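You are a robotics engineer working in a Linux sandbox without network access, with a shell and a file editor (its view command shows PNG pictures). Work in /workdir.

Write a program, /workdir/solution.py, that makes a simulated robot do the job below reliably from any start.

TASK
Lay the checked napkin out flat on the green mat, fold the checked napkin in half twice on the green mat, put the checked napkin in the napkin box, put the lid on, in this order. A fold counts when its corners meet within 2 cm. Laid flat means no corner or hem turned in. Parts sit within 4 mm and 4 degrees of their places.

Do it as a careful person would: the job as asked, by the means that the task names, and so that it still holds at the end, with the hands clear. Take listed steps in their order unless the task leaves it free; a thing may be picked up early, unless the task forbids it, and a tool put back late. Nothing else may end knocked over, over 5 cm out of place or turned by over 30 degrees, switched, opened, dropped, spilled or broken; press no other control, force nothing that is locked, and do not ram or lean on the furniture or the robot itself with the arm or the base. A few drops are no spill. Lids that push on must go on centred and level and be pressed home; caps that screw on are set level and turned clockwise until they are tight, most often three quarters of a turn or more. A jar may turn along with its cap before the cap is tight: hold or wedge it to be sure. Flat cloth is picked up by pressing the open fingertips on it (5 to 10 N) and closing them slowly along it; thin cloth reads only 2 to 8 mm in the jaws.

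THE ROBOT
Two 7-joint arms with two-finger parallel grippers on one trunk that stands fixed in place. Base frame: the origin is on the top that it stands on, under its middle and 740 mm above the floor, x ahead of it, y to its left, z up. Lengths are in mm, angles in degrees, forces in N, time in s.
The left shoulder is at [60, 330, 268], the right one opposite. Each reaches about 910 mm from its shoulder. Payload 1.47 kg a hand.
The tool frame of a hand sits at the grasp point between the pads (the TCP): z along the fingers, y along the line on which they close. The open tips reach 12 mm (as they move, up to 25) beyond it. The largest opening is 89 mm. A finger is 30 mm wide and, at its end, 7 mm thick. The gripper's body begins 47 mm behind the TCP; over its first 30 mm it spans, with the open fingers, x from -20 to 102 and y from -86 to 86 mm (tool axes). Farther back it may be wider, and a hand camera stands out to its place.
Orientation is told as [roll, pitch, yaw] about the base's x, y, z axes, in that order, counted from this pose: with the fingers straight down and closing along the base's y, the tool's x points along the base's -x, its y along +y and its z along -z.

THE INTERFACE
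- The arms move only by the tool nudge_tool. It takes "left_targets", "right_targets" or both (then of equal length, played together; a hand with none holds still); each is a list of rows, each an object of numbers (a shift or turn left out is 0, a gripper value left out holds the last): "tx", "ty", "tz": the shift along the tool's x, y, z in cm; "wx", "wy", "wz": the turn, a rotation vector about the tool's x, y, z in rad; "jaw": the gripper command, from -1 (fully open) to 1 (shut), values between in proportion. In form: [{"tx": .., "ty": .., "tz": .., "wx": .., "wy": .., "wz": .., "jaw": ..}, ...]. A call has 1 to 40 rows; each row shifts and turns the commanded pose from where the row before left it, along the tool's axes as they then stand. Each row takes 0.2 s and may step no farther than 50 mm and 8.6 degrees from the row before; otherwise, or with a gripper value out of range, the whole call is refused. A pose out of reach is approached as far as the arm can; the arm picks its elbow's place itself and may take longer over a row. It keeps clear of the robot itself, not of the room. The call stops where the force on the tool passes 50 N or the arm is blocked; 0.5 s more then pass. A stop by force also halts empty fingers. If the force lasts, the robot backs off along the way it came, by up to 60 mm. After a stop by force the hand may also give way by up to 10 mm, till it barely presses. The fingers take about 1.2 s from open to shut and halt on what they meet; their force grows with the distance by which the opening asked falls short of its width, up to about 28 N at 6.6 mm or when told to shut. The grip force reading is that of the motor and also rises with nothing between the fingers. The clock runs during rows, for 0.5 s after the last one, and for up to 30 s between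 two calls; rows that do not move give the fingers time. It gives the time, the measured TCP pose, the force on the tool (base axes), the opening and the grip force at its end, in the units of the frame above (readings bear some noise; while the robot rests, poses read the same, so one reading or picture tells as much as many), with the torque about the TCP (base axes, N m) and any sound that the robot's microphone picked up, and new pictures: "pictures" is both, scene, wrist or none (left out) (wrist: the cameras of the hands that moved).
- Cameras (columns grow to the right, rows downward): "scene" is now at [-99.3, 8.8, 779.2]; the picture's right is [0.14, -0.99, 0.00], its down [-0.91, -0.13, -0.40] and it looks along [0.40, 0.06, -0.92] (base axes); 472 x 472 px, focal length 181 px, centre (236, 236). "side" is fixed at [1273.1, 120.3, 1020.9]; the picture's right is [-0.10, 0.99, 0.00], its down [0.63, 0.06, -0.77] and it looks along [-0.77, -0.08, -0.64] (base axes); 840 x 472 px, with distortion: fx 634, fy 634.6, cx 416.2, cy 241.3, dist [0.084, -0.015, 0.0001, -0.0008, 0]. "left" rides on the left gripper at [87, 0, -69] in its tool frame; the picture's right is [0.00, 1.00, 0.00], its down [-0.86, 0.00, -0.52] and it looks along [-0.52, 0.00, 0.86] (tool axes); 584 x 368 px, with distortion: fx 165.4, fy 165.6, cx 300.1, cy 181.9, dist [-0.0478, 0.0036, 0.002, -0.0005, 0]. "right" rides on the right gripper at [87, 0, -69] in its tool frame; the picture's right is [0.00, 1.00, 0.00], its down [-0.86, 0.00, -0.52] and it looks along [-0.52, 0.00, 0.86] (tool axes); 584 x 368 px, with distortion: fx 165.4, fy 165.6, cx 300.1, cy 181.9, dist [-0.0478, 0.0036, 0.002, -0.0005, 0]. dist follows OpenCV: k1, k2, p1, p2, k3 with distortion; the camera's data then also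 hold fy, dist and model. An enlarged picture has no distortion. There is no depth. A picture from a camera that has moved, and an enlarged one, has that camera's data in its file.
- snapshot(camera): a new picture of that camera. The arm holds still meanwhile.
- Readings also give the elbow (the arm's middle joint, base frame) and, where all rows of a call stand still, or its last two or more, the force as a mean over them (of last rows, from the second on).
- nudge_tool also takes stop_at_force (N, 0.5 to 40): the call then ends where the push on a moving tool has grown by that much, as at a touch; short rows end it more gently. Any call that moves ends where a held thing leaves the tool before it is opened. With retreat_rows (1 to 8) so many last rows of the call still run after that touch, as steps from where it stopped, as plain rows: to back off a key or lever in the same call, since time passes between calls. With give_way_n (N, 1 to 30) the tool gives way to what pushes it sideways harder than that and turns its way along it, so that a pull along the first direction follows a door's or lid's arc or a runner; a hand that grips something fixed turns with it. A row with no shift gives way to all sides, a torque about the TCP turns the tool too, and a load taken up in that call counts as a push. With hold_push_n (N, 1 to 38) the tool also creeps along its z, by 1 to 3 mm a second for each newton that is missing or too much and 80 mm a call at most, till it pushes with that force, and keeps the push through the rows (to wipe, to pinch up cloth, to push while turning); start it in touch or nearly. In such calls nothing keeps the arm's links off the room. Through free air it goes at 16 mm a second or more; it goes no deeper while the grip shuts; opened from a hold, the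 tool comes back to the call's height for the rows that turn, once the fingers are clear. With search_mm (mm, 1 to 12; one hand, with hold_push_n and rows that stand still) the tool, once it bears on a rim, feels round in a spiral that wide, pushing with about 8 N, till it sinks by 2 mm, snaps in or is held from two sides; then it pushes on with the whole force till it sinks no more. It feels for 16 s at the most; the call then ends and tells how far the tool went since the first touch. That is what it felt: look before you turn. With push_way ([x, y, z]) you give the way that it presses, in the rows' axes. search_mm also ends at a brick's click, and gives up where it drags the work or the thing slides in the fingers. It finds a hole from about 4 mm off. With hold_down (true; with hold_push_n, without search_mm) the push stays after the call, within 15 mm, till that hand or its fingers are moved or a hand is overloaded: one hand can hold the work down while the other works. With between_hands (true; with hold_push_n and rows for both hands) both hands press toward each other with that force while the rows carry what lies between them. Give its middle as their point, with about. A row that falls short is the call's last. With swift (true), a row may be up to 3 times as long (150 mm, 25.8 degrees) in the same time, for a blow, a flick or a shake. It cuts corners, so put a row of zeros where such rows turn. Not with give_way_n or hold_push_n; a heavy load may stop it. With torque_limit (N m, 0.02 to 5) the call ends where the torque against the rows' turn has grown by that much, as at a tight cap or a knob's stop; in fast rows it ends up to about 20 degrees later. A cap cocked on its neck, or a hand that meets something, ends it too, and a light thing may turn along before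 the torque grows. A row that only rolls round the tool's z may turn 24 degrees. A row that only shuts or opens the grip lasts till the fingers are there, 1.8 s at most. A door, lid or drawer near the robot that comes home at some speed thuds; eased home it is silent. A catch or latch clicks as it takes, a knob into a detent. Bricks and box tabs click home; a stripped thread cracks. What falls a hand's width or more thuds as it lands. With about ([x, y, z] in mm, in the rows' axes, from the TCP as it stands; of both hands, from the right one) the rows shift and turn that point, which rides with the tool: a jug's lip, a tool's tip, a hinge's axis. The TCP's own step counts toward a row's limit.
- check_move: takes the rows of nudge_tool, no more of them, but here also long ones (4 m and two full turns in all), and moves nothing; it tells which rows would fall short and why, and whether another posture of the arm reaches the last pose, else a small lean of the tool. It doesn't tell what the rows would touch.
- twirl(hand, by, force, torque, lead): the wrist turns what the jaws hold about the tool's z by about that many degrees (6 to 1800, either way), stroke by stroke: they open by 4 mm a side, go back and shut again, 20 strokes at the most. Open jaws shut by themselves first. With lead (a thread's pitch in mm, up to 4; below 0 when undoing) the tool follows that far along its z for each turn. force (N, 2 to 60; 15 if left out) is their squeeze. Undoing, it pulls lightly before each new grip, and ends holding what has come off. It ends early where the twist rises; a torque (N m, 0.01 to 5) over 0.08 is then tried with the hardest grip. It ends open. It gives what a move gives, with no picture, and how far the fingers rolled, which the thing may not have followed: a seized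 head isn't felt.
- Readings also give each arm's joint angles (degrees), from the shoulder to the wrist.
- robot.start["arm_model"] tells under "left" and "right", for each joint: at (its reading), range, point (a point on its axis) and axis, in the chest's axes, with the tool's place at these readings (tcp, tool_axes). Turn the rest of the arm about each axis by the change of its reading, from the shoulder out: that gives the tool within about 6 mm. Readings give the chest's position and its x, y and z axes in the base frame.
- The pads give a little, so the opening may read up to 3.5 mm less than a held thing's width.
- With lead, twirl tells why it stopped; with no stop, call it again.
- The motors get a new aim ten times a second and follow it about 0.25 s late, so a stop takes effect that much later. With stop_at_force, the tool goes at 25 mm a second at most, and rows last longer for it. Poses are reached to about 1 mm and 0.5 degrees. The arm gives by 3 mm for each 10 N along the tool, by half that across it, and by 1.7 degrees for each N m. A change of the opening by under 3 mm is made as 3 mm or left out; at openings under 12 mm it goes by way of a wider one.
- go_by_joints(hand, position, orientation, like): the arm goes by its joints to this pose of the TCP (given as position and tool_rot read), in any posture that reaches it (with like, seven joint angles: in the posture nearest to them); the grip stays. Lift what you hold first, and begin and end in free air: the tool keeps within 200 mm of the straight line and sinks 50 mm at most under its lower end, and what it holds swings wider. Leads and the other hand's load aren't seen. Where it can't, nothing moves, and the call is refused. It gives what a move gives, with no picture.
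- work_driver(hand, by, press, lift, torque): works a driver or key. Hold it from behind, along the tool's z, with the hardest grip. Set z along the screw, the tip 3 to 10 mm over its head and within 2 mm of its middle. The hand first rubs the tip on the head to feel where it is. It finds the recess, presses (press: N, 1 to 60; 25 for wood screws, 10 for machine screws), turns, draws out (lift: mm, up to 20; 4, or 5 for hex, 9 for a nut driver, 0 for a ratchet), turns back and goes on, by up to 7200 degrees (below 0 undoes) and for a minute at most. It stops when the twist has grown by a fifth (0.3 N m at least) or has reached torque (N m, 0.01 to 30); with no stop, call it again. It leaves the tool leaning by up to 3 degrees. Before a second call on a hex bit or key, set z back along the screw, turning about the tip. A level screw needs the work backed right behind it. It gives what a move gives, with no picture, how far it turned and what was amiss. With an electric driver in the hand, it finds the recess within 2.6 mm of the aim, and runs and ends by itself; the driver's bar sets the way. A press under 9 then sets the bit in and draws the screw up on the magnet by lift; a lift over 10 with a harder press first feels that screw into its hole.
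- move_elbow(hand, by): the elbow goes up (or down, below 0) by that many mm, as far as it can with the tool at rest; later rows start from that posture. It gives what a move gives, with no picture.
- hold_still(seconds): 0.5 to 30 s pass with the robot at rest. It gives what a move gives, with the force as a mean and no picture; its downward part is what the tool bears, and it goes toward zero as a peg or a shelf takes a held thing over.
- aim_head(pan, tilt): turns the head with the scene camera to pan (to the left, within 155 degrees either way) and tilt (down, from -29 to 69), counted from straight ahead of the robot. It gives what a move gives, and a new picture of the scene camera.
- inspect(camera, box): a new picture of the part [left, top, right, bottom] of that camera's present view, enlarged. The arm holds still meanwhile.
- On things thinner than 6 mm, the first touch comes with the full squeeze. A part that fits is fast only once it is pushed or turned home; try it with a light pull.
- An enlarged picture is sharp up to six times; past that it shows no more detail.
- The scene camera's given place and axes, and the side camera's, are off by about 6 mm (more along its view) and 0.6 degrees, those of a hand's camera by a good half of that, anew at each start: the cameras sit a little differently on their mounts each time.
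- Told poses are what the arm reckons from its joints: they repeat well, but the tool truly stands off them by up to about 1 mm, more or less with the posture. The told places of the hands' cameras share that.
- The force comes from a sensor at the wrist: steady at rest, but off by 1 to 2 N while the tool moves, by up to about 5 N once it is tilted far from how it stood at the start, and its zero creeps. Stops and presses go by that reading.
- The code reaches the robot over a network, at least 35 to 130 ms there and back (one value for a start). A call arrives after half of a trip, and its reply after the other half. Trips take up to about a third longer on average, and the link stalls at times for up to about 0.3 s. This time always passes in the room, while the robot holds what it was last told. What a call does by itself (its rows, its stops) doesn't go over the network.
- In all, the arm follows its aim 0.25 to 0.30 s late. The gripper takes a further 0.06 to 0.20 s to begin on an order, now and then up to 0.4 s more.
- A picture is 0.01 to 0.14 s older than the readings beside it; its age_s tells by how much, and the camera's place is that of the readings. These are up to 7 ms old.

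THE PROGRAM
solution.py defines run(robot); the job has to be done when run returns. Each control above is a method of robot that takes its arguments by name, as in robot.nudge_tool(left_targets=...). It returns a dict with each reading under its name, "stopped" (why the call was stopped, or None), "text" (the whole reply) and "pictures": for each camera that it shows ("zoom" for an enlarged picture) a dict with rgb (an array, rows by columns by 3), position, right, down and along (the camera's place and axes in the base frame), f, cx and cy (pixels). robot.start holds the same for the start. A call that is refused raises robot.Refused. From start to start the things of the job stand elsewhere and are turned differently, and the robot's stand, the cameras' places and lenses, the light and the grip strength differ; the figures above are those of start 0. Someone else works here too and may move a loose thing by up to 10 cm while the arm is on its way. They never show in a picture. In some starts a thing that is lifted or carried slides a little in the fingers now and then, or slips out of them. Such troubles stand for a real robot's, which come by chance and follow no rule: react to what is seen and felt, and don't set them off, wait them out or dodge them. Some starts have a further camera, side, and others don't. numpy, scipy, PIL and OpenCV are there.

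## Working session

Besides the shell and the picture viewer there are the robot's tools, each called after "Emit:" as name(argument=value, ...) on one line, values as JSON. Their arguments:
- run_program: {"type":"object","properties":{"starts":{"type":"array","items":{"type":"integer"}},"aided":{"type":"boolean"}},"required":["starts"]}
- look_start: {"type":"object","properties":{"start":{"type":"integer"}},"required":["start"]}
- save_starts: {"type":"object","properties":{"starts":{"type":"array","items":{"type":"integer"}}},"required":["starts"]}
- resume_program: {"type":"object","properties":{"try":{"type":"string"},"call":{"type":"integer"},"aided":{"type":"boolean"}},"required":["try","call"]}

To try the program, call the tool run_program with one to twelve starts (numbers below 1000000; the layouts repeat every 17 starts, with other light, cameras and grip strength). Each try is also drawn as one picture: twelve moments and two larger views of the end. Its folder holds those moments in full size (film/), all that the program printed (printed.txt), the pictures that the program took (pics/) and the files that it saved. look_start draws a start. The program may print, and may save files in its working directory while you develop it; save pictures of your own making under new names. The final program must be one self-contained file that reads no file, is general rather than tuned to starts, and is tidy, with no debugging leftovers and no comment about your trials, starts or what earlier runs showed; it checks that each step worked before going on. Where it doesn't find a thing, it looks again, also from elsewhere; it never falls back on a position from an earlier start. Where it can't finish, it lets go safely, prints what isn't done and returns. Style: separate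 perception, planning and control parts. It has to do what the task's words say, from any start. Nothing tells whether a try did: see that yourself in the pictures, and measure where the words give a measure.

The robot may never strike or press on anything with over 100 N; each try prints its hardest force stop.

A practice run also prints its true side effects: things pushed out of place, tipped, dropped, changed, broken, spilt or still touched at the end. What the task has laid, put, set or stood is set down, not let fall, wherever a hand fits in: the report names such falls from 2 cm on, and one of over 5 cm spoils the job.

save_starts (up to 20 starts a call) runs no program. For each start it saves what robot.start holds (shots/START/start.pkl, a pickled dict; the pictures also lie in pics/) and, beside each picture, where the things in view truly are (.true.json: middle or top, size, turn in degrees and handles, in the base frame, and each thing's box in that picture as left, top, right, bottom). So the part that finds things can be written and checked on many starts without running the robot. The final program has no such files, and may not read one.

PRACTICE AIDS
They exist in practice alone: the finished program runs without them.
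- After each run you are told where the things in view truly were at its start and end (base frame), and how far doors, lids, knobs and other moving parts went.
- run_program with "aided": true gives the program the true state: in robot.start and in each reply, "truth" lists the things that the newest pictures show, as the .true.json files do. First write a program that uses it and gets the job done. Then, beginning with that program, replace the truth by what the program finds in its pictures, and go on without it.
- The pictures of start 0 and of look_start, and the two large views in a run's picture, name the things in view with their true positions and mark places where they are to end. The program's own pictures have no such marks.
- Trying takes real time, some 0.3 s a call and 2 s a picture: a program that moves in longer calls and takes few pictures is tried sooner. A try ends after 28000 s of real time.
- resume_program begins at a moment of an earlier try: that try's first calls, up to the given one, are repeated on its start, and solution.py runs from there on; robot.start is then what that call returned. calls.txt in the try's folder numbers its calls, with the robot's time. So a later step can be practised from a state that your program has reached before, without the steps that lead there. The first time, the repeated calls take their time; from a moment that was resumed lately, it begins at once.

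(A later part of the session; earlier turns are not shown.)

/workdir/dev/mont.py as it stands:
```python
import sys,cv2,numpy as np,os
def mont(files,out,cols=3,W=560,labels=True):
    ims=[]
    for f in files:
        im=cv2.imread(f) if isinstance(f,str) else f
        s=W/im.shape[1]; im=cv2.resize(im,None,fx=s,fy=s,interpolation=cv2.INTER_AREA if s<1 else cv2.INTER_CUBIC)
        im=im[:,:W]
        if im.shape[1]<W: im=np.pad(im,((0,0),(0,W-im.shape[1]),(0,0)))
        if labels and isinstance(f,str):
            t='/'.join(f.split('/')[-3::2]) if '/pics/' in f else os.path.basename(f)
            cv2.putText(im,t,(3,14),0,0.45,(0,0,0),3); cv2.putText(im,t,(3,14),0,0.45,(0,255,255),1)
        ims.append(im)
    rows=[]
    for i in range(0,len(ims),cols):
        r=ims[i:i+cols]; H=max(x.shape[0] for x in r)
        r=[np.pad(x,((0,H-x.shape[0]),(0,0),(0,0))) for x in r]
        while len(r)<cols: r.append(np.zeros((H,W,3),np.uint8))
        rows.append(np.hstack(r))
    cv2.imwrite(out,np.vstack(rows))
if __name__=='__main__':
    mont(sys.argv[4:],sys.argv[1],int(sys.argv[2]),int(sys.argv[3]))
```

```bash
cd /workdir; python3 - <<'E'
import cv2,glob,numpy as np
rows=[]
for s in (17,22,23,24,25,29,27,20):
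    F=sorted(glob.glob(f'runs/083_start{s}/peek_*_scoop_*.png'))
    for k in range(0,len(F),4):
        T=[cv2.resize(cv2.imread(f),(330,231)) for f in F[k:k+4]]; cv2.putText(T[0],str(s),(5,25),0,0.9,(255,255,255),2)
        rows.append(np.hstack(T))
half=(len(rows)+1)//2
cv2.imwrite('v/m.png',np.vstack(rows[:half])); cv2.imwrite('v/m2.png',np.vstack(rows[half:]))
E
python3 dev/mont.py v/m3.png 5 390 runs/083_start32/top_1[2-9].png runs/083_start32/top_2*.png runs/083_start29/top_0[5-9].png
```

```text
[ WARN:0@0.073] global loadsave.cpp:275 findDecoder imread_('runs/083_start32/top_2*.png'): can't open/read file: check file path/integrity
Traceback (most recent call last):
  File "/workdir/dev/mont.py", line 21, in <module>
    mont(sys.argv[4:],sys.argv[1],int(sys.argv[2]),int(sys.argv[3]))
    ~~~~^^^^^^^^^^^^^^^^^^^^^^^^^^^^^^^^^^^^^^^^^^^^^^^^^^^^^^^^^^^^
  File "/workdir/dev/mont.py", line 6, in mont
    s=W/im.shape[1]; im=cv2.resize(im,None,fx=s,fy=s,interpolation=cv2.INTER_AREA if s<1 else cv2.INTER_CUBIC)
        ^^^^^^^^
AttributeError: 'NoneType' object has no attribute 'shape'
```

View /workdir/v/m.png

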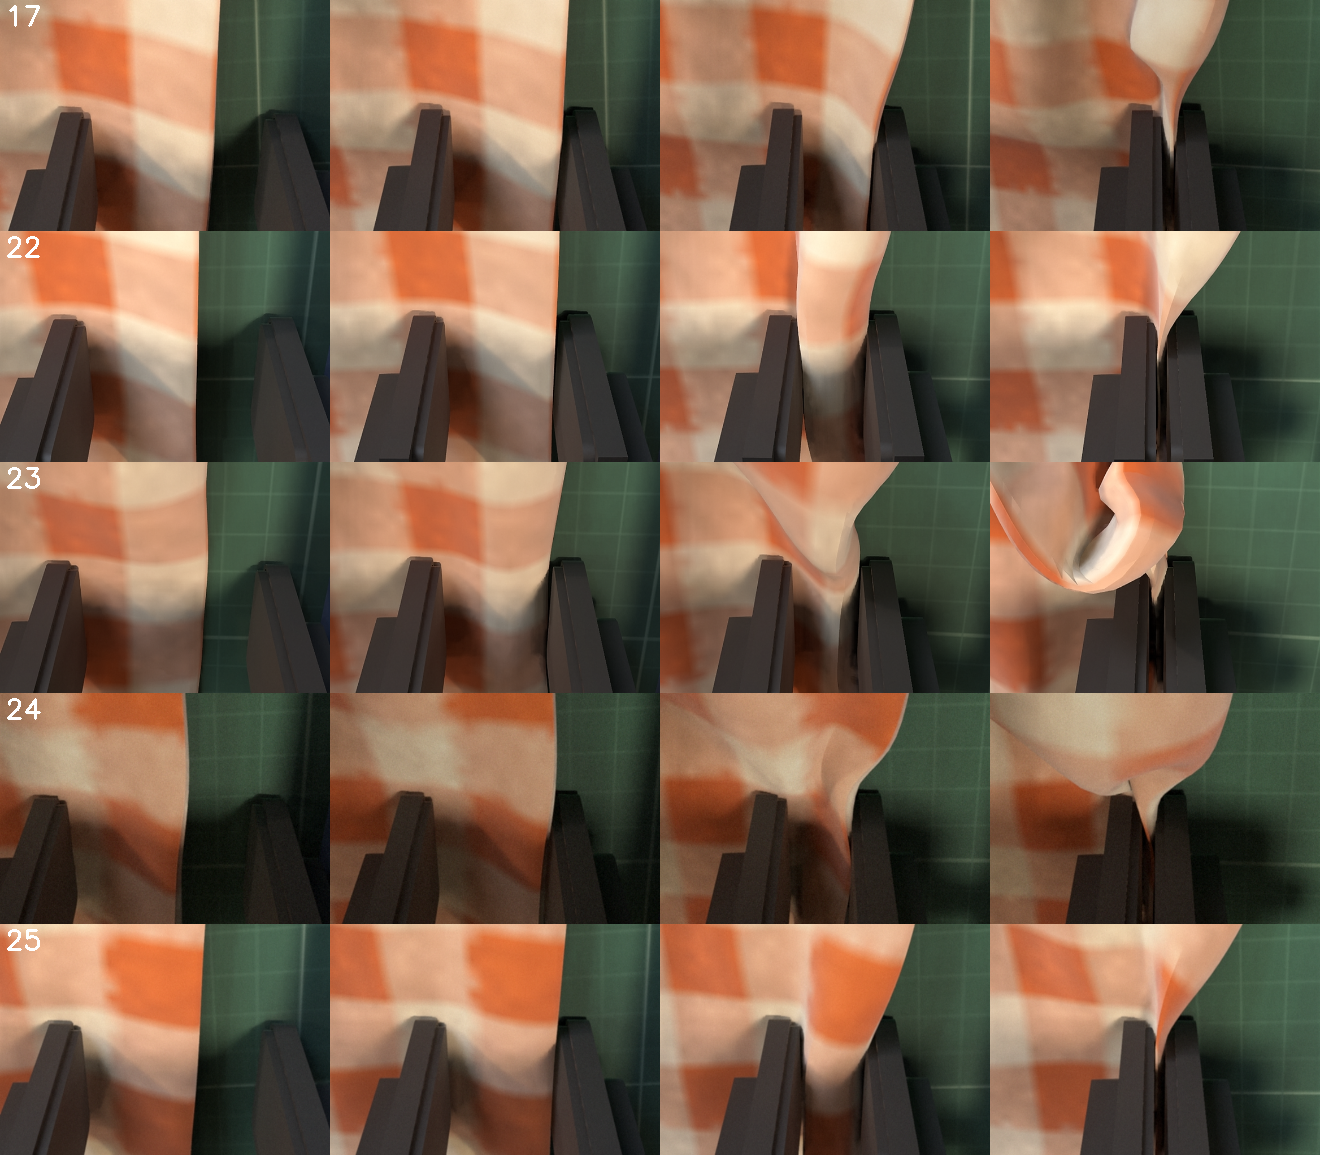

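View /workdir/v/m2.png

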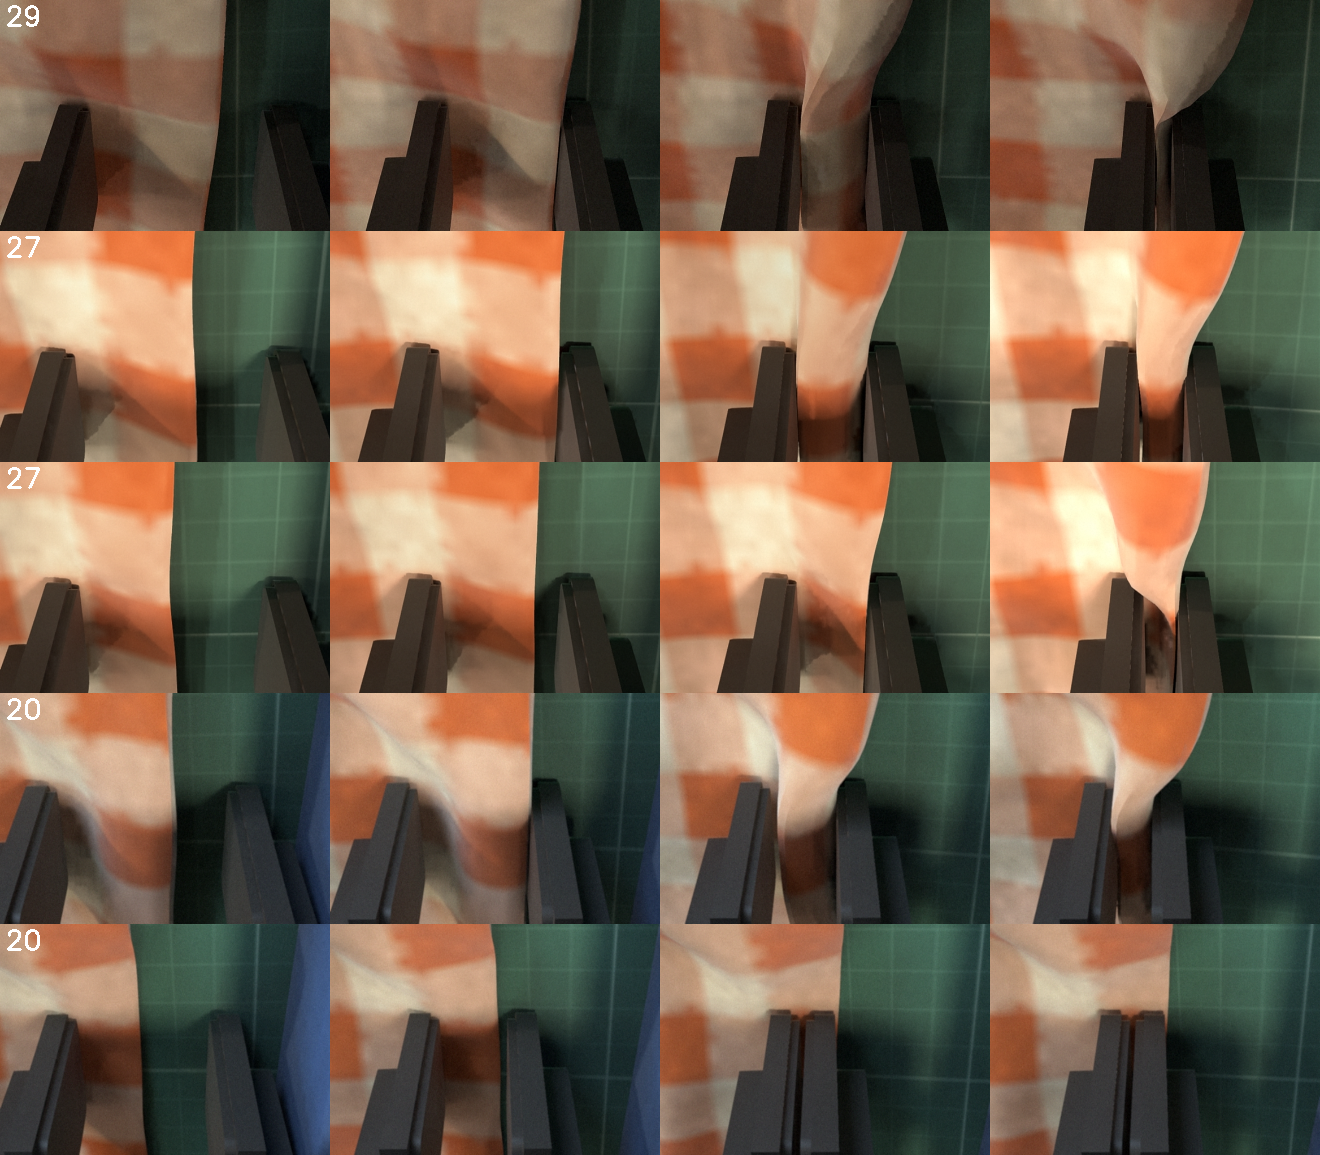

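View /workdir/v/m3.png

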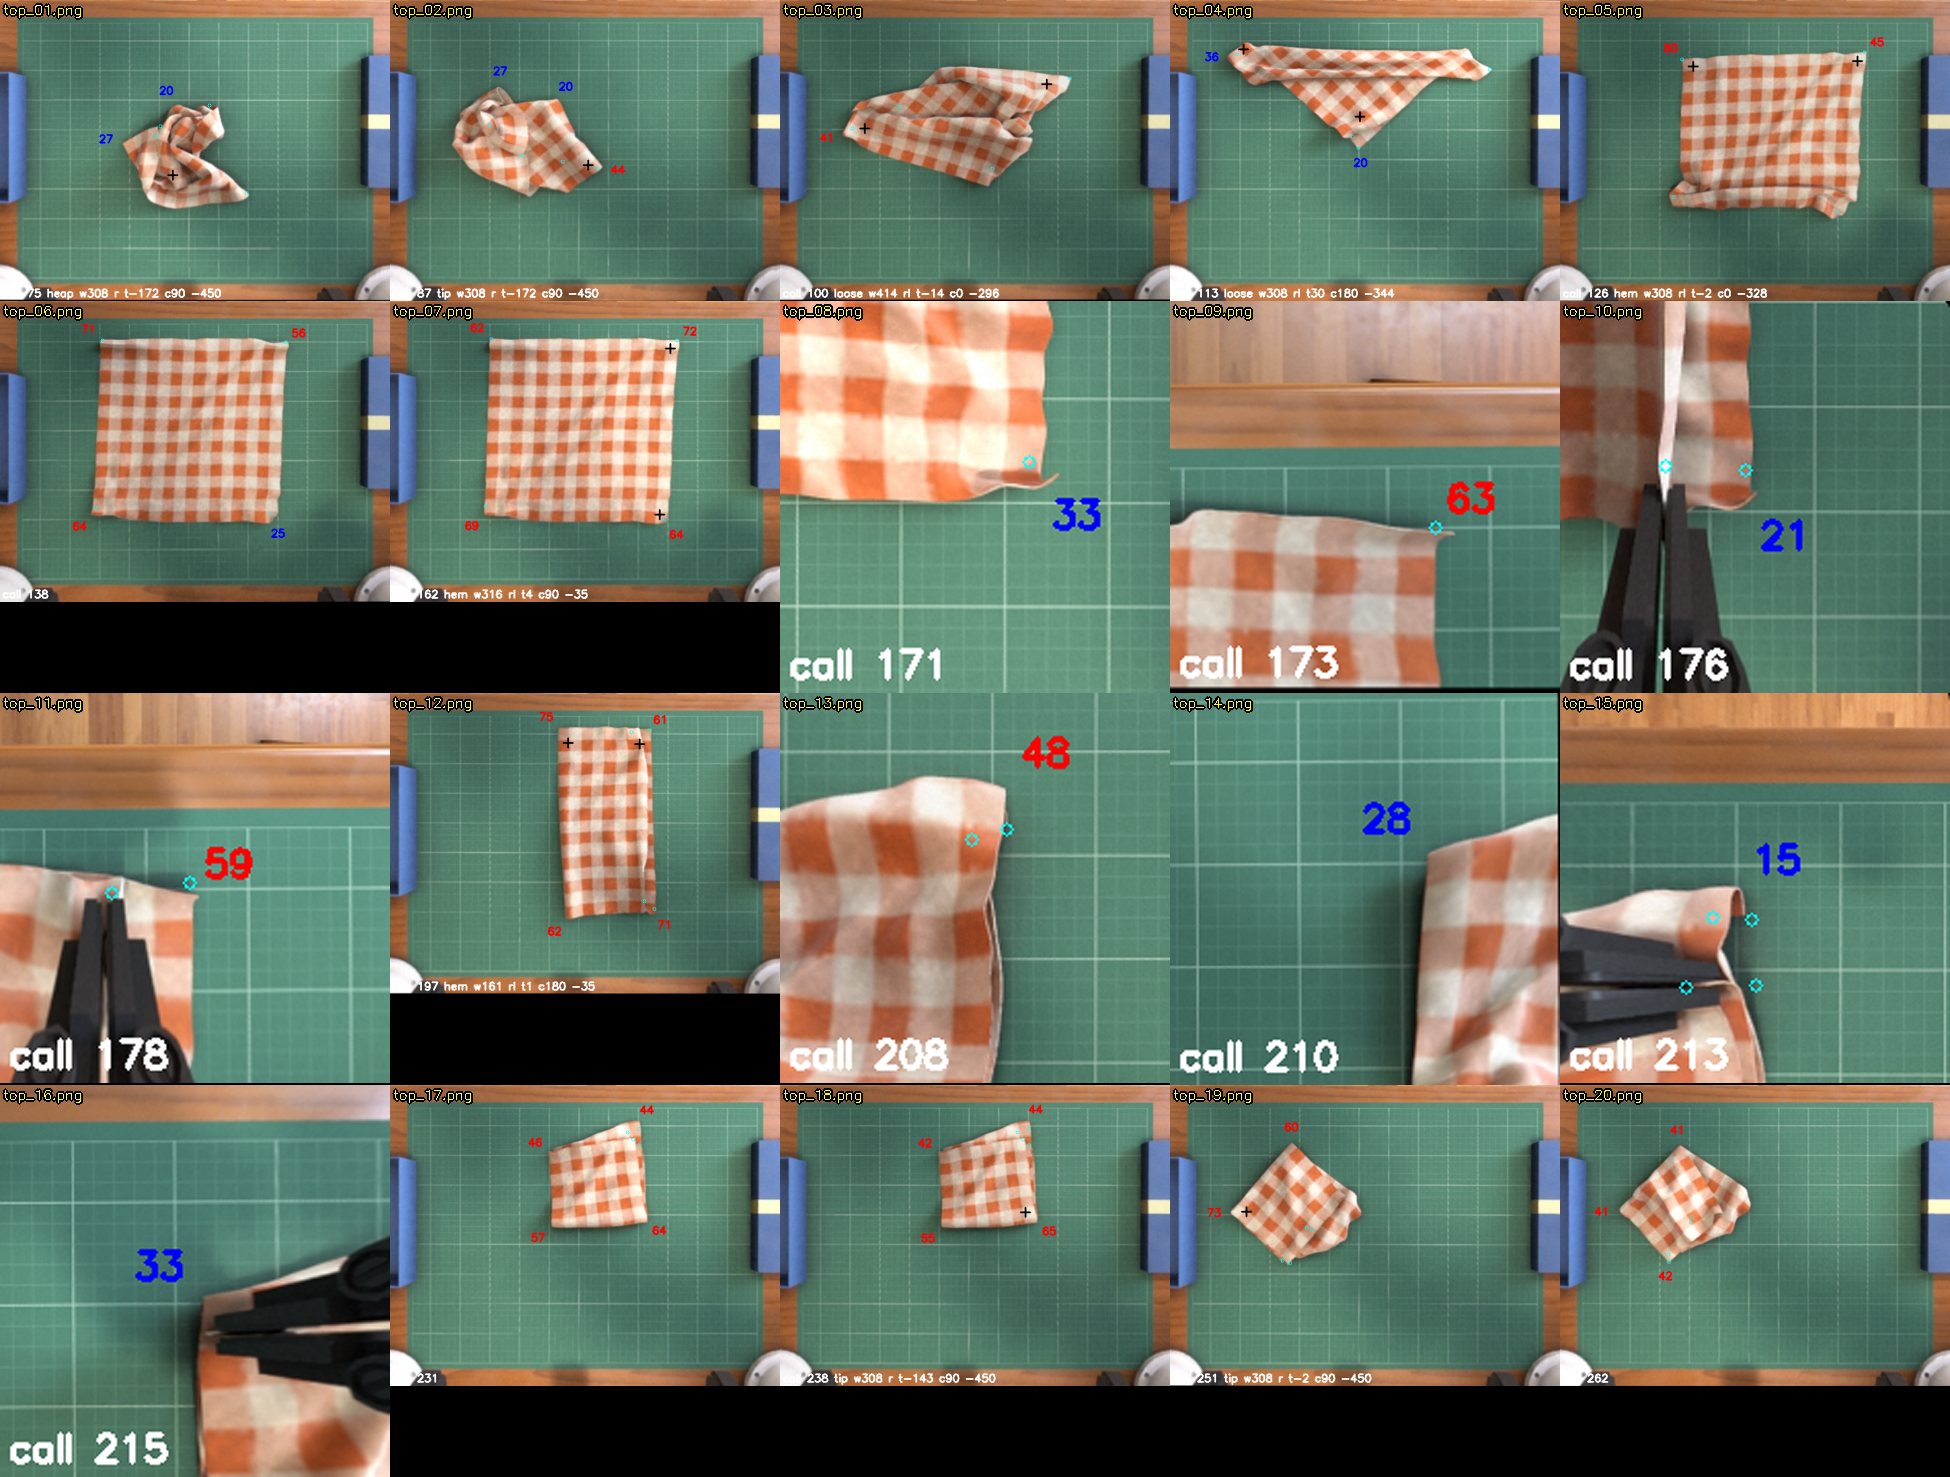

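```bash
cd /workdir; wc -l src/*.py; cat src/e_job.py
```

```text
  108 src/a_base.py
  500 src/b_see.py
  730 src/c_plan.py
  262 src/d_control.py
  468 src/e_job.py
 2068 total


# ======================================================================================
# The job
# ======================================================================================

OWN_HAND = {'box': 'left', 'lid': 'right'}
GRIP_OPENINGS = {'box': 26., 'lid': 72.}
STEPS = ('lay the napkin flat', 'fold it in half', 'fold it in half again', 'put it in the box', 'put the lid on')
ROUNDS = 7
HEAD_TURNS = ((0, 58), (25, 55), (-25, 55), (0, 40))


class Job:
    def __init__(self, robot):
        self.arms = Arms(robot)
        self.eyes = Eyes(self.arms)
        self.mat = None
        self.blocks = {}
        self.homes = {}
        self.clutter = []
        self.history = []
        self.done = 0
        self.round = 0
        self.flaws = []

    # ----- looking --------------------------------------------------------------------

    def search(self, find):
        """What a finder makes of the head camera's pictures, tried with the head turned several ways."""
        self.arms.travel({})
        for pan, tilt in HEAD_TURNS:
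            found = find(self.eyes.turn_head(pan, tilt))
            if found is not None:
                return found
        found = find(self.view_from('right', survey_pose(np.array([420., -60.]))))
        if found is None:
            raise GiveUp('something that the job needs is not to be seen')
        return found

    def view_from(self, hand, pose):
        self.arms.travel({hand: pose})
        return self.eyes.snapshot(hand)

    def picture_of(self, block, hand, view):
        return self.eyes.close_up(hand, replace(block, side=block.side + 50).vertices(), view).picture

    def locate(self, name, hand, yaw=None):
        """Measures the box or the lid from straight above, following it if it has been moved."""
        for attempt in range(5):
            block = self.blocks[name]
            view = self.view_from(hand, hover_pose(hand, block.centre, 230, yaw))
            rough = find_blocks(view).get(name)
            fitted = rough and fit_block([self.picture_of(rough, hand, view)], rough, self.eyes.mounts[hand])
            if fitted:
                found = fitted[0]
            else:
                found = rough or self.search(lambda seen: find_blocks(seen).get(name))
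            self.blocks[name] = replace(found, yaw=block.yaw + wrap(found.yaw - block.yaw, 90))
            DEV.note('locate', name, bool(fitted), self.blocks[name])
            if fitted and length(found.centre - block.centre) < 40:
                return self.blocks[name]
        raise Setback(f'the {name} could not be measured')

    def calibrate(self, name):
        """Finds how a hand's camera sits on its mount, from views of a block at several turns and heights."""
        hand = OWN_HAND[name]
        for attempt in range(3):
            block = self.locate(name, hand)
            middle = easy_yaw(hand, block.centre)
            poses = [hover_pose(hand, block.centre + shift, z, middle + turn) for shift, z, turn in
                     (((50, 0), 340, 75), ((0, 0), 190, 75), ((0, 0), 190, -75), ((-40, 0), 340, -75))]
            pictures = [self.picture_of(block, hand, self.view_from(hand, pose)) for pose in poses]
            fitted = fit_block(pictures, replace(block, side=(BOX if name == 'box' else LID).side),
                               self.eyes.mounts[hand], calibrate=True, reaches=(12, 6, 3, 3))
            DEV.note('calibrate', name, fitted)
            if fitted and length(fitted[0].centre - block.centre) < 12:
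                self.blocks[name], self.eyes.mounts[hand] = fitted
                return

    def survey(self):
        """Looks at the napkin from above, once nothing else is in the way; beside the mat if it is not on it."""
        for shift in ((0, 0), (-30, -120), (-30, 100)):
            pose = survey_pose(work_centre(self.mat) + shift)
            view = self.view_from('right', pose)
            for name, block in intruders(find_blocks(view), self.blocks, self.mat).items():
                DEV.note('MOVED', name, block)
                self.blocks[name] = block
                self.park(name)
                view = self.view_from('right', pose)
            cloth = self.cloth_within('right', self.mat.low - 30, self.mat.high + 30, view)
            if cloth:
                return cloth
        box = self.blocks['box'].centre
        view = self.view_from('left', hover_pose('left', box - [60, 80], 370))
        cloth = self.cloth_within('left', np.array([150, box[1] - 330]), box + 250, view)
        if not cloth:
            raise GiveUp('the napkin is not to be seen')
        return cloth

    def cloth_within(self, hand, low, high, view=None, least=0.1):
        rim = at_height(list(itertools.product(*zip(low, high))), 0)
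        cloth = find_cloth(self.eyes.close_up(hand, rim, view), self.mat, window=(low, high))
        DEV.show(cloth) if cloth else None
        return cloth if cloth and cloth.share > least else None

    # ----- box and lid ----------------------------------------------------------------

    def take(self, name, hand, grip):
        self.arms.travel({hand: raised(grip)}, GRIP_OPENINGS[name])
        self.arms.move([{hand: shifted(grip, z=32 if name == 'box' else 20)}])
        self.arms.move([{hand: grip}], step=5, stop_at_force=8)
        self.arms.wait([hand], opening=0)
        if not self.arms.holds(hand) or (self.arms.opening(hand) > 30) != (name == 'lid'):
            raise Setback(f'the grip on the {name} failed')

    def release(self, hand):
        self.arms.wait([hand], opening=min(self.arms.opening(hand) + 24, WIDE_OPEN), may_stop=True)
        self.arms.move([{hand: raised(self.arms.aim[hand])}], step=25, may_stop=True)

    def set_down(self, hand):
        """Lowers the box or the lid, if a hand still holds it, until it stands, and lets go."""
        self.arms.wait([hand], 3, may_stop=True)
        pose = self.arms.aim[hand]
        if self.arms.holds(hand) and self.arms.squeezes(hand):
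            self.arms.move([{hand: pose_at(pose, 38, pose[3])}], step=3, may_stop=True, stop_at_force=3)
        self.release(hand)

    def way_to(self, name, hand, goal, cloth=None, obstacles=()):
        """The poses of a hand that carries the box or the lid to a goal; None if there are none."""
        others = [block.corners() for other, block in self.blocks.items() if other != name]
        route = plan_route(self.blocks[name], goal, [*others, *self.clutter, *obstacles], self.mat)
        return route and plan_carry(name, self.blocks[name], route, hand, cloth)

    def carry(self, name, hand, goals, cloth=None, obstacles=()):
        """Brings the box or the lid, just clear of the table, to the first goal within reach, and sees it there."""
        goal = next((goal for goal in goals if self.way_to(name, hand, goal, cloth, obstacles)), None)
        if goal is None:
            raise Setback(f'there is no place for the {name}')
        for attempt in range(6):
            try:
                block = self.locate(name, hand)
                if length(block.centre - goal.centre) < 12 and abs(block.yaw - goal.yaw) < 5:
                    return
                poses = self.way_to(name, hand, goal, cloth, obstacles) or self.way_to(name, hand, goal, cloth)
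                if not poses:
                    raise GiveUp(f'there is no way to carry the {name}')
                self.take(name, hand, poses[0])
                self.homes.setdefault(name, block)
                try:
                    self.arms.move([{hand: shifted(pose, z=8)} for pose in poses], step=30)
                    self.arms.move([{hand: poses[-1]}], step=3, may_stop=True, stop_at_force=3)
                finally:
                    self.blocks[name] = carried(block, poses[0], self.arms.aim[hand])
                self.release(hand)
            except Setback as setback:
                DEV.note('SETBACK', setback)
                self.set_down(hand)
        raise GiveUp(f'the {name} could not be moved')

    def park(self, name, cloth=None):
        """Puts the box or the lid on a free place beside the work."""
        self.carry(name, OWN_HAND[name], parking_places(name, self.blocks[name], self.mat, self.clutter), cloth)

    def clear_mat(self):
        self.mat = self.search(find_mat)
        for name in OWN_HAND:
            self.blocks[name] = self.search(lambda view: find_blocks(view).get(name))
        for name in OWN_HAND:
            self.calibrate(name)
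        overview = self.view_from('right', survey_pose(work_centre(self.mat)))
        self.mat = find_mat(overview) or self.mat
        DEV.note('mat', self.mat)
        for name, hand in OWN_HAND.items():
            around = self.view_from(hand, hover_pose(hand, self.blocks[name].centre, 340))
            self.clutter += find_clutter(around, self.mat, self.blocks[name])
            DEV.note('clutter', [c.tolist() for c in self.clutter])
            self.park(name, find_cloth(overview, self.mat))

    # ----- laying flat ----------------------------------------------------------------

    def let_go(self):
        """Lowers whatever cloth the hands still hold onto the mat, opens them and lifts them clear."""
        arms, anyway = self.arms, dict(may_stop=True, guarded=False)
        holding = [hand for hand in HANDS if arms.opening(hand) < 12 and arms.holds(hand) and arms.aim[hand][2] > 45]
        empty = [hand for hand in HANDS if hand not in holding]
        if empty:
            arms.wait(empty, 2, max(30, *map(arms.opening, empty)), **anyway)
            arms.move([{hand: raised(arms.aim[hand]) for hand in empty}], **anyway)
        if holding:
            if empty:
                arms.move(plan_travel(arms.aim, {**arms.aim, empty[0]: REST[empty[0]]}), **anyway)
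            middle = np.mean([arms.aim[hand][:2] for hand in holding], 0)
            shift = np.clip(middle, work_centre(self.mat) - 70, work_centre(self.mat) + 70) - middle
            over = arms.stance(holding, shift)
            arms.move([over, {hand: pose_at(pose, TIP + 12, pose[3]) for hand, pose in over.items()}], step=25, **anyway)
            arms.wait(holding, 2, 30, **anyway)
            arms.move([{hand: raised(arms.aim[hand]) for hand in holding}], **anyway)

    def approach(self, lays, opening=None):
        """Brings the hands over the grasp of the first of the lays that the robot can carry out."""
        for lay in itertools.islice(lays, 12):
            start = lay.grasp.start
            try:
                self.arms.travel(lifted(start, FREE_HEIGHT - TIP), opening or PINCH_OPENINGS[lay.hold.kind])
            except Setback as setback:
                DEV.note('SETBACK approach', setback)
                continue
            if self.arms.reaches([start] + lay.lift() + lay.stances()):
                DEV.plan(lay)
                return lay
        raise Setback('the napkin is out of reach')

    def lay_out(self, lay):
        """Lifts the napkin by a hold, draws it taut between the hands and trails it out on the mat."""
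        arms, hands = self.arms, lay.grasp.yaws
        arms.pinch(lay.grasp.start, lay.hold.kind)
        arms.move(lay.lift())
        gap = arms.stretch(lay.hold.width - 2 * INSET + 14) if len(hands) == 2 else arms.wait(hands, 3)
        DEV.note('gap', lay.grasp.gap, '->', gap)
        arms.move(lay.stances(gap), step=32)
        if lay.hold.kind == 'hem':
            arms.let_fall_outward(hands, -lay.course, -8)
        else:
            arms.move([arms.stance(hands)] * 3 + [arms.stance(hands, z=40)], PINCH_OPENINGS[lay.hold.kind], step=15)
        self.history.append(lay)

    def smooth(self, cloth):
        """Strokes the corners of the spread napkin flat and pulls it square; gives it as it then lies."""
        DEV.note('spread', unevenness(cloth))
        for grasp in plan_ironing(cloth, self.history[-1] if self.history else None):
            self.arms.iron(grasp)
        cloth = self.survey()
        for attempt in range(2):
            pull = unevenness(cloth) < 6 and plan_squaring(cloth)
            if pull:
                DEV.note('plan square up')
                self.arms.draw_apart(*pull)
                cloth = self.survey()
        return cloth

    def lay_flat(self):
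        """Unfolds the napkin until it lies flat on the mat, and gives it as it then lies."""
        touches = setbacks = 0
        for attempt in range(30):
            try:
                cloth = self.survey()
                DEV.stage(self, 'unfold')
                if is_spread(cloth):
                    cloth = self.smooth(cloth)
                flaw = unevenness(cloth)
                if flaw <= max(touches - 2, 0) and self.mat.margin(outer_square(cloth)) > 0:
                    return cloth
                touches += flaw < 30
                holds = unfolding_holds(cloth, self.blocks, self.history)
                self.lay_out(self.approach(plan_unfolding(holds[setbacks % len(holds):], self.mat)))
                setbacks = 0
            except Setback as setback:
                DEV.note('SETBACK', setback)
                setbacks += 1
                self.let_go()
        raise GiveUp('the napkin would not lie flat')

    # ----- folding --------------------------------------------------------------------

    def insist(self, miss, complaint):
        """Starts over if a result misses the mark; the mark eases with each round, and the last one goes on."""
        if miss > max(self.round - 2, 0):
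            if self.round < ROUNDS - 1:
                raise Setback(complaint)
            self.flaws.append(complaint)

    def trail_down(self, lay, gap=None):
        """Trails the hanging napkin onto the mat, lets go and looks at it."""
        DEV.corners(self, lay, 'hang')
        self.arms.move(lay.stances(gap), step=24)
        self.arms.let_fall_outward(HANDS, -lay.course, 36)
        self.history = [lay]
        return self.survey()

    def fold_once(self, cloth):
        """Gives the folded napkin and the way from its hems to its crease."""
        lay = self.approach(first_folds(cloth, self.mat, self.blocks))
        DEV.corners(self, lay, 'before')
        self.arms.pinch(lay.grasp.start, 'middle')
        self.arms.move(lay.lift(), step=25)
        gap = self.arms.stretch(lay.grasp.gap + 12)
        DEV.note('gap', lay.grasp.gap, '->', gap)
        cloth = self.trail_down(lay, gap + 2)
        DEV.corners(self, lay, 'end')
        DEV.stage(self, 'folded once', lay.course)
        self.insist(misfold(cloth, 1), 'the first fold is askew')
        return cloth, lay.course

    def raise_ridge(self, grasp):
        """Takes the folded napkin across its middle, with both layers at the hems.

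        At the crease a pinch will do, since the layers are tied there. Once that end is lifted a little,
        both layers arch up between the wide open fingers at the hems, which then sweep them together.
        """
        arms, (leader, at_crease), (follower, at_hems) = self.arms, *grasp.start.items()
        arms.bear_on(follower, at_hems, GATHER)
        arms.pinch({leader: at_crease}, 'middle')
        arms.move([{leader: shifted(at_crease, z=28)}], step=10, may_stop=True)
        arms.move([arms.stance([leader], 10 * unit(at_crease[:2] - at_hems[:2]))], step=2, may_stop=True, stop_at_force=2)
        DEV.note('INFO pulled', length(arms.aim[leader][:2] - at_crease[:2]))
        DEV.shot(arms, follower, 'open')
        arms.sweep([follower], GATHER)
        DEV.shot(arms, follower, 'swept')
        arms.move([lifted(grasp.start, 45)], step=12, may_stop=True)
        if not all(map(arms.holds, HANDS)):
            raise Setback('the fingers are empty')

    def fold_again(self, cloth, toward_crease):
        lay = self.approach(second_folds(cloth, toward_crease, self.mat, self.blocks))
        DEV.corners(self, lay, 'before')
        self.raise_ridge(lay.grasp)
        self.arms.move(lay.lift(), step=25)
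        self.arms.wait(HANDS, 3)
        cloth = self.trail_down(lay)
        DEV.corners(self, lay, 'end')
        DEV.stage(self, 'folded twice', lay.course)
        self.insist(misfold(cloth, 2), 'the second fold is askew')
        return cloth, lay.course

    # ----- packing --------------------------------------------------------------------

    def reach_for_crease(self, cloth, toward_crease):
        """Sets the box ahead of the crease and brings a hand over that; gives the grasp and the way into the box."""
        for attempt in range(3):
            places = packing_places(crease_hold(cloth, toward_crease), self.blocks['box'])
            self.carry('box', 'left', places, cloth, [outer_square(cloth)])
            cloth = self.survey()
            hold, box = crease_hold(cloth, toward_crease), self.blocks['box']
            if length(packing_places(hold, box)[0].centre - box.centre) > 18:
                continue
            for grasp in packing_grasps(hold, box):
                self.arms.travel(lifted(grasp.start, 130), BITE + 10)
                seen = find_blocks(self.eyes.snapshot(*grasp.yaws)).get('box')
                DEV.note('box seen', seen, box)
                if seen and length(seen.centre - box.centre) > 20 and attempt < 2:
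                    break
                path = packing_path(grasp, box)
                if self.arms.reaches([grasp.start] + path[:-2]):
                    return grasp, path
        raise Setback('the napkin cannot be drawn into the box')

    def pack(self, cloth, toward_crease):
        """Draws the folded napkin by its crease into the box."""
        grasp, path = self.reach_for_crease(cloth, toward_crease)
        DEV.corners(self, DEV.lay(grasp), 'before')
        self.arms.scoop(grasp)
        self.arms.move(path, step=14, may_stop=True)
        self.arms.wait(grasp.yaws, 3, 22, may_stop=True)
        self.arms.move([self.arms.stance(grasp.yaws, 18 * grasp.hold.inward, 70)], step=15, may_stop=True)
        box = self.locate('box', 'left')
        view = self.view_from('right', survey_pose(np.maximum(box.centre, [260, -np.inf]), 300))
        view = self.eyes.close_up('right', replace(box, side=box.side + 50).vertices(), view)
        cloth = find_packed_cloth(view, box)
        DEV.stage(self, 'packed')
        DEV.show(cloth) if cloth else None
        DEV.corners(self, DEV.lay(grasp), 'end')
        if not (cloth and rim_is_clear(view, box)):
            raise Setback('the napkin does not lie in the box')
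        self.insist(misfold(cloth, 2) - 8, 'the napkin has come askew in the box')

    def fold_and_pack(self):
        for self.round in range(ROUNDS):
            try:
                if self.done == 3:
                    self.history = []
                    self.park('box')
                self.done = 0
                cloth = self.lay_flat()
                self.done = 1
                cloth, toward_crease = self.fold_once(cloth)
                self.done = 2
                cloth, toward_crease = self.fold_again(cloth, toward_crease)
                self.done = 3
                self.pack(cloth, toward_crease)
                self.done = 4
                return
            except Setback as setback:
                DEV.note('SETBACK round', setback)
                self.let_go()
        raise GiveUp('the napkin would not stay as it was laid')

    # ----- closing the box ------------------------------------------------------------

    def lid_in_hand(self, hand, lid, grip):
        """Measures where the lid hangs in the fingers."""
        pose = self.arms.measured(hand)
        rise = pose[2] - grip[2]
        expected = replace(carried(lid, grip, pose), foot=rise, top=LID.top + rise)
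        fitted = fit_block([self.eyes.snapshot(hand).picture], expected, self.eyes.mounts[hand], reaches=(14, 6, 3))
        DEV.note('in hand', expected.centre, expected.yaw, fitted and (fitted[0].centre, fitted[0].yaw))
        return fitted[0] if fitted else expected

    def press_lid_home(self, hand):
        """Lets go of the bow, presses on the lid beside it and tells by its height whether it is home."""
        self.arms.wait([hand], 5, hold_push_n=10)
        at_bow = self.arms.measured(hand)
        self.arms.wait([hand], opening=GRIP_OPENINGS['lid'])
        self.arms.press({hand: at_bow}, 8)
        self.arms.wait([hand], 5, hold_push_n=18)
        height = self.arms.measured(hand)[2] - finger_reach(GRIP_OPENINGS['lid'])
        DEV.note('INFO lid top', height, at_bow[2])
        self.arms.move([{hand: pose_at(at_bow, height + 25, at_bow[3])}], may_stop=True)
        return height < BOX.top + 11

    def put_lid_on(self, hand):
        """Tells whether the lid went home; if it did not, it is put back on the table."""
        arms, box, lid = self.arms, self.locate('box', hand), self.locate('lid', hand)
        plan = plan_capping(lid, box, hand)
        if plan is None:
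            raise Setback('the lid is out of reach')
        grip, seat = plan
        self.take('lid', hand, grip)
        route = [{hand: shifted(riding_pose(grip, lid, place), z=z)} for place, z in plan_lid_route(lid, seat, box, self.clutter, self.mat)]
        try:
            arms.move(route + route[-1:], step=25)
        finally:
            self.blocks['lid'] = carried(lid, grip, arms.aim[hand])
        over = riding_pose(arms.measured(hand), self.lid_in_hand(hand, lid, grip), seat)
        arms.move([{hand: over}])
        arms.move([{hand: pose_at(over, grip[2] + 15, over[3])}], step=3, may_stop=True, stop_at_force=6)
        seated = self.press_lid_home(hand)
        if not seated:
            arms.wait([hand], opening=0)
            arms.move([{hand: over}] + route[::-1], step=25)
            arms.move([{hand: grip}], step=3, may_stop=True, stop_at_force=3)
            self.blocks['lid'] = lid
        self.release(hand)
        return seated

    def close_box(self):
        """Brings the box back to where it stood and puts the lid on, handing the lid over if need be."""
        self.carry('box', 'left', [self.homes.get('box', self.blocks['box'])])
        DEV.stage(self, 'box home')
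        self.arms.rest = FAR_REST
        for attempt in range(7):
            hand = next((h for h in HANDS[::-1] if plan_capping(self.blocks['lid'], self.blocks['box'], h)), None)
            try:
                if hand is None:
                    self.carry('lid', 'right', relay_places(self.blocks['lid'], self.blocks['box'], self.mat))
                elif self.put_lid_on(hand):
                    self.done = 5
                    return
            except Setback as setback:
                DEV.note('SETBACK lid', setback)
                self.set_down(hand or 'right')
        raise GiveUp('the lid would not go on')


def run(robot):
    job = Job(robot)
    try:
        job.clear_mat()
        job.fold_and_pack()
        job.close_box()
        job.arms.travel({})
        if job.flaws:
            print(f'Not done as it should be: {"; ".join(job.flaws)}.')
    except (Setback, GiveUp) as reason:
        DEV.note('TROUBLE', reason)
        job.let_go()
        if job.done < len(STEPS):
            print(f'Not done: {", ".join(STEPS[job.done:])}; {reason}.')
```

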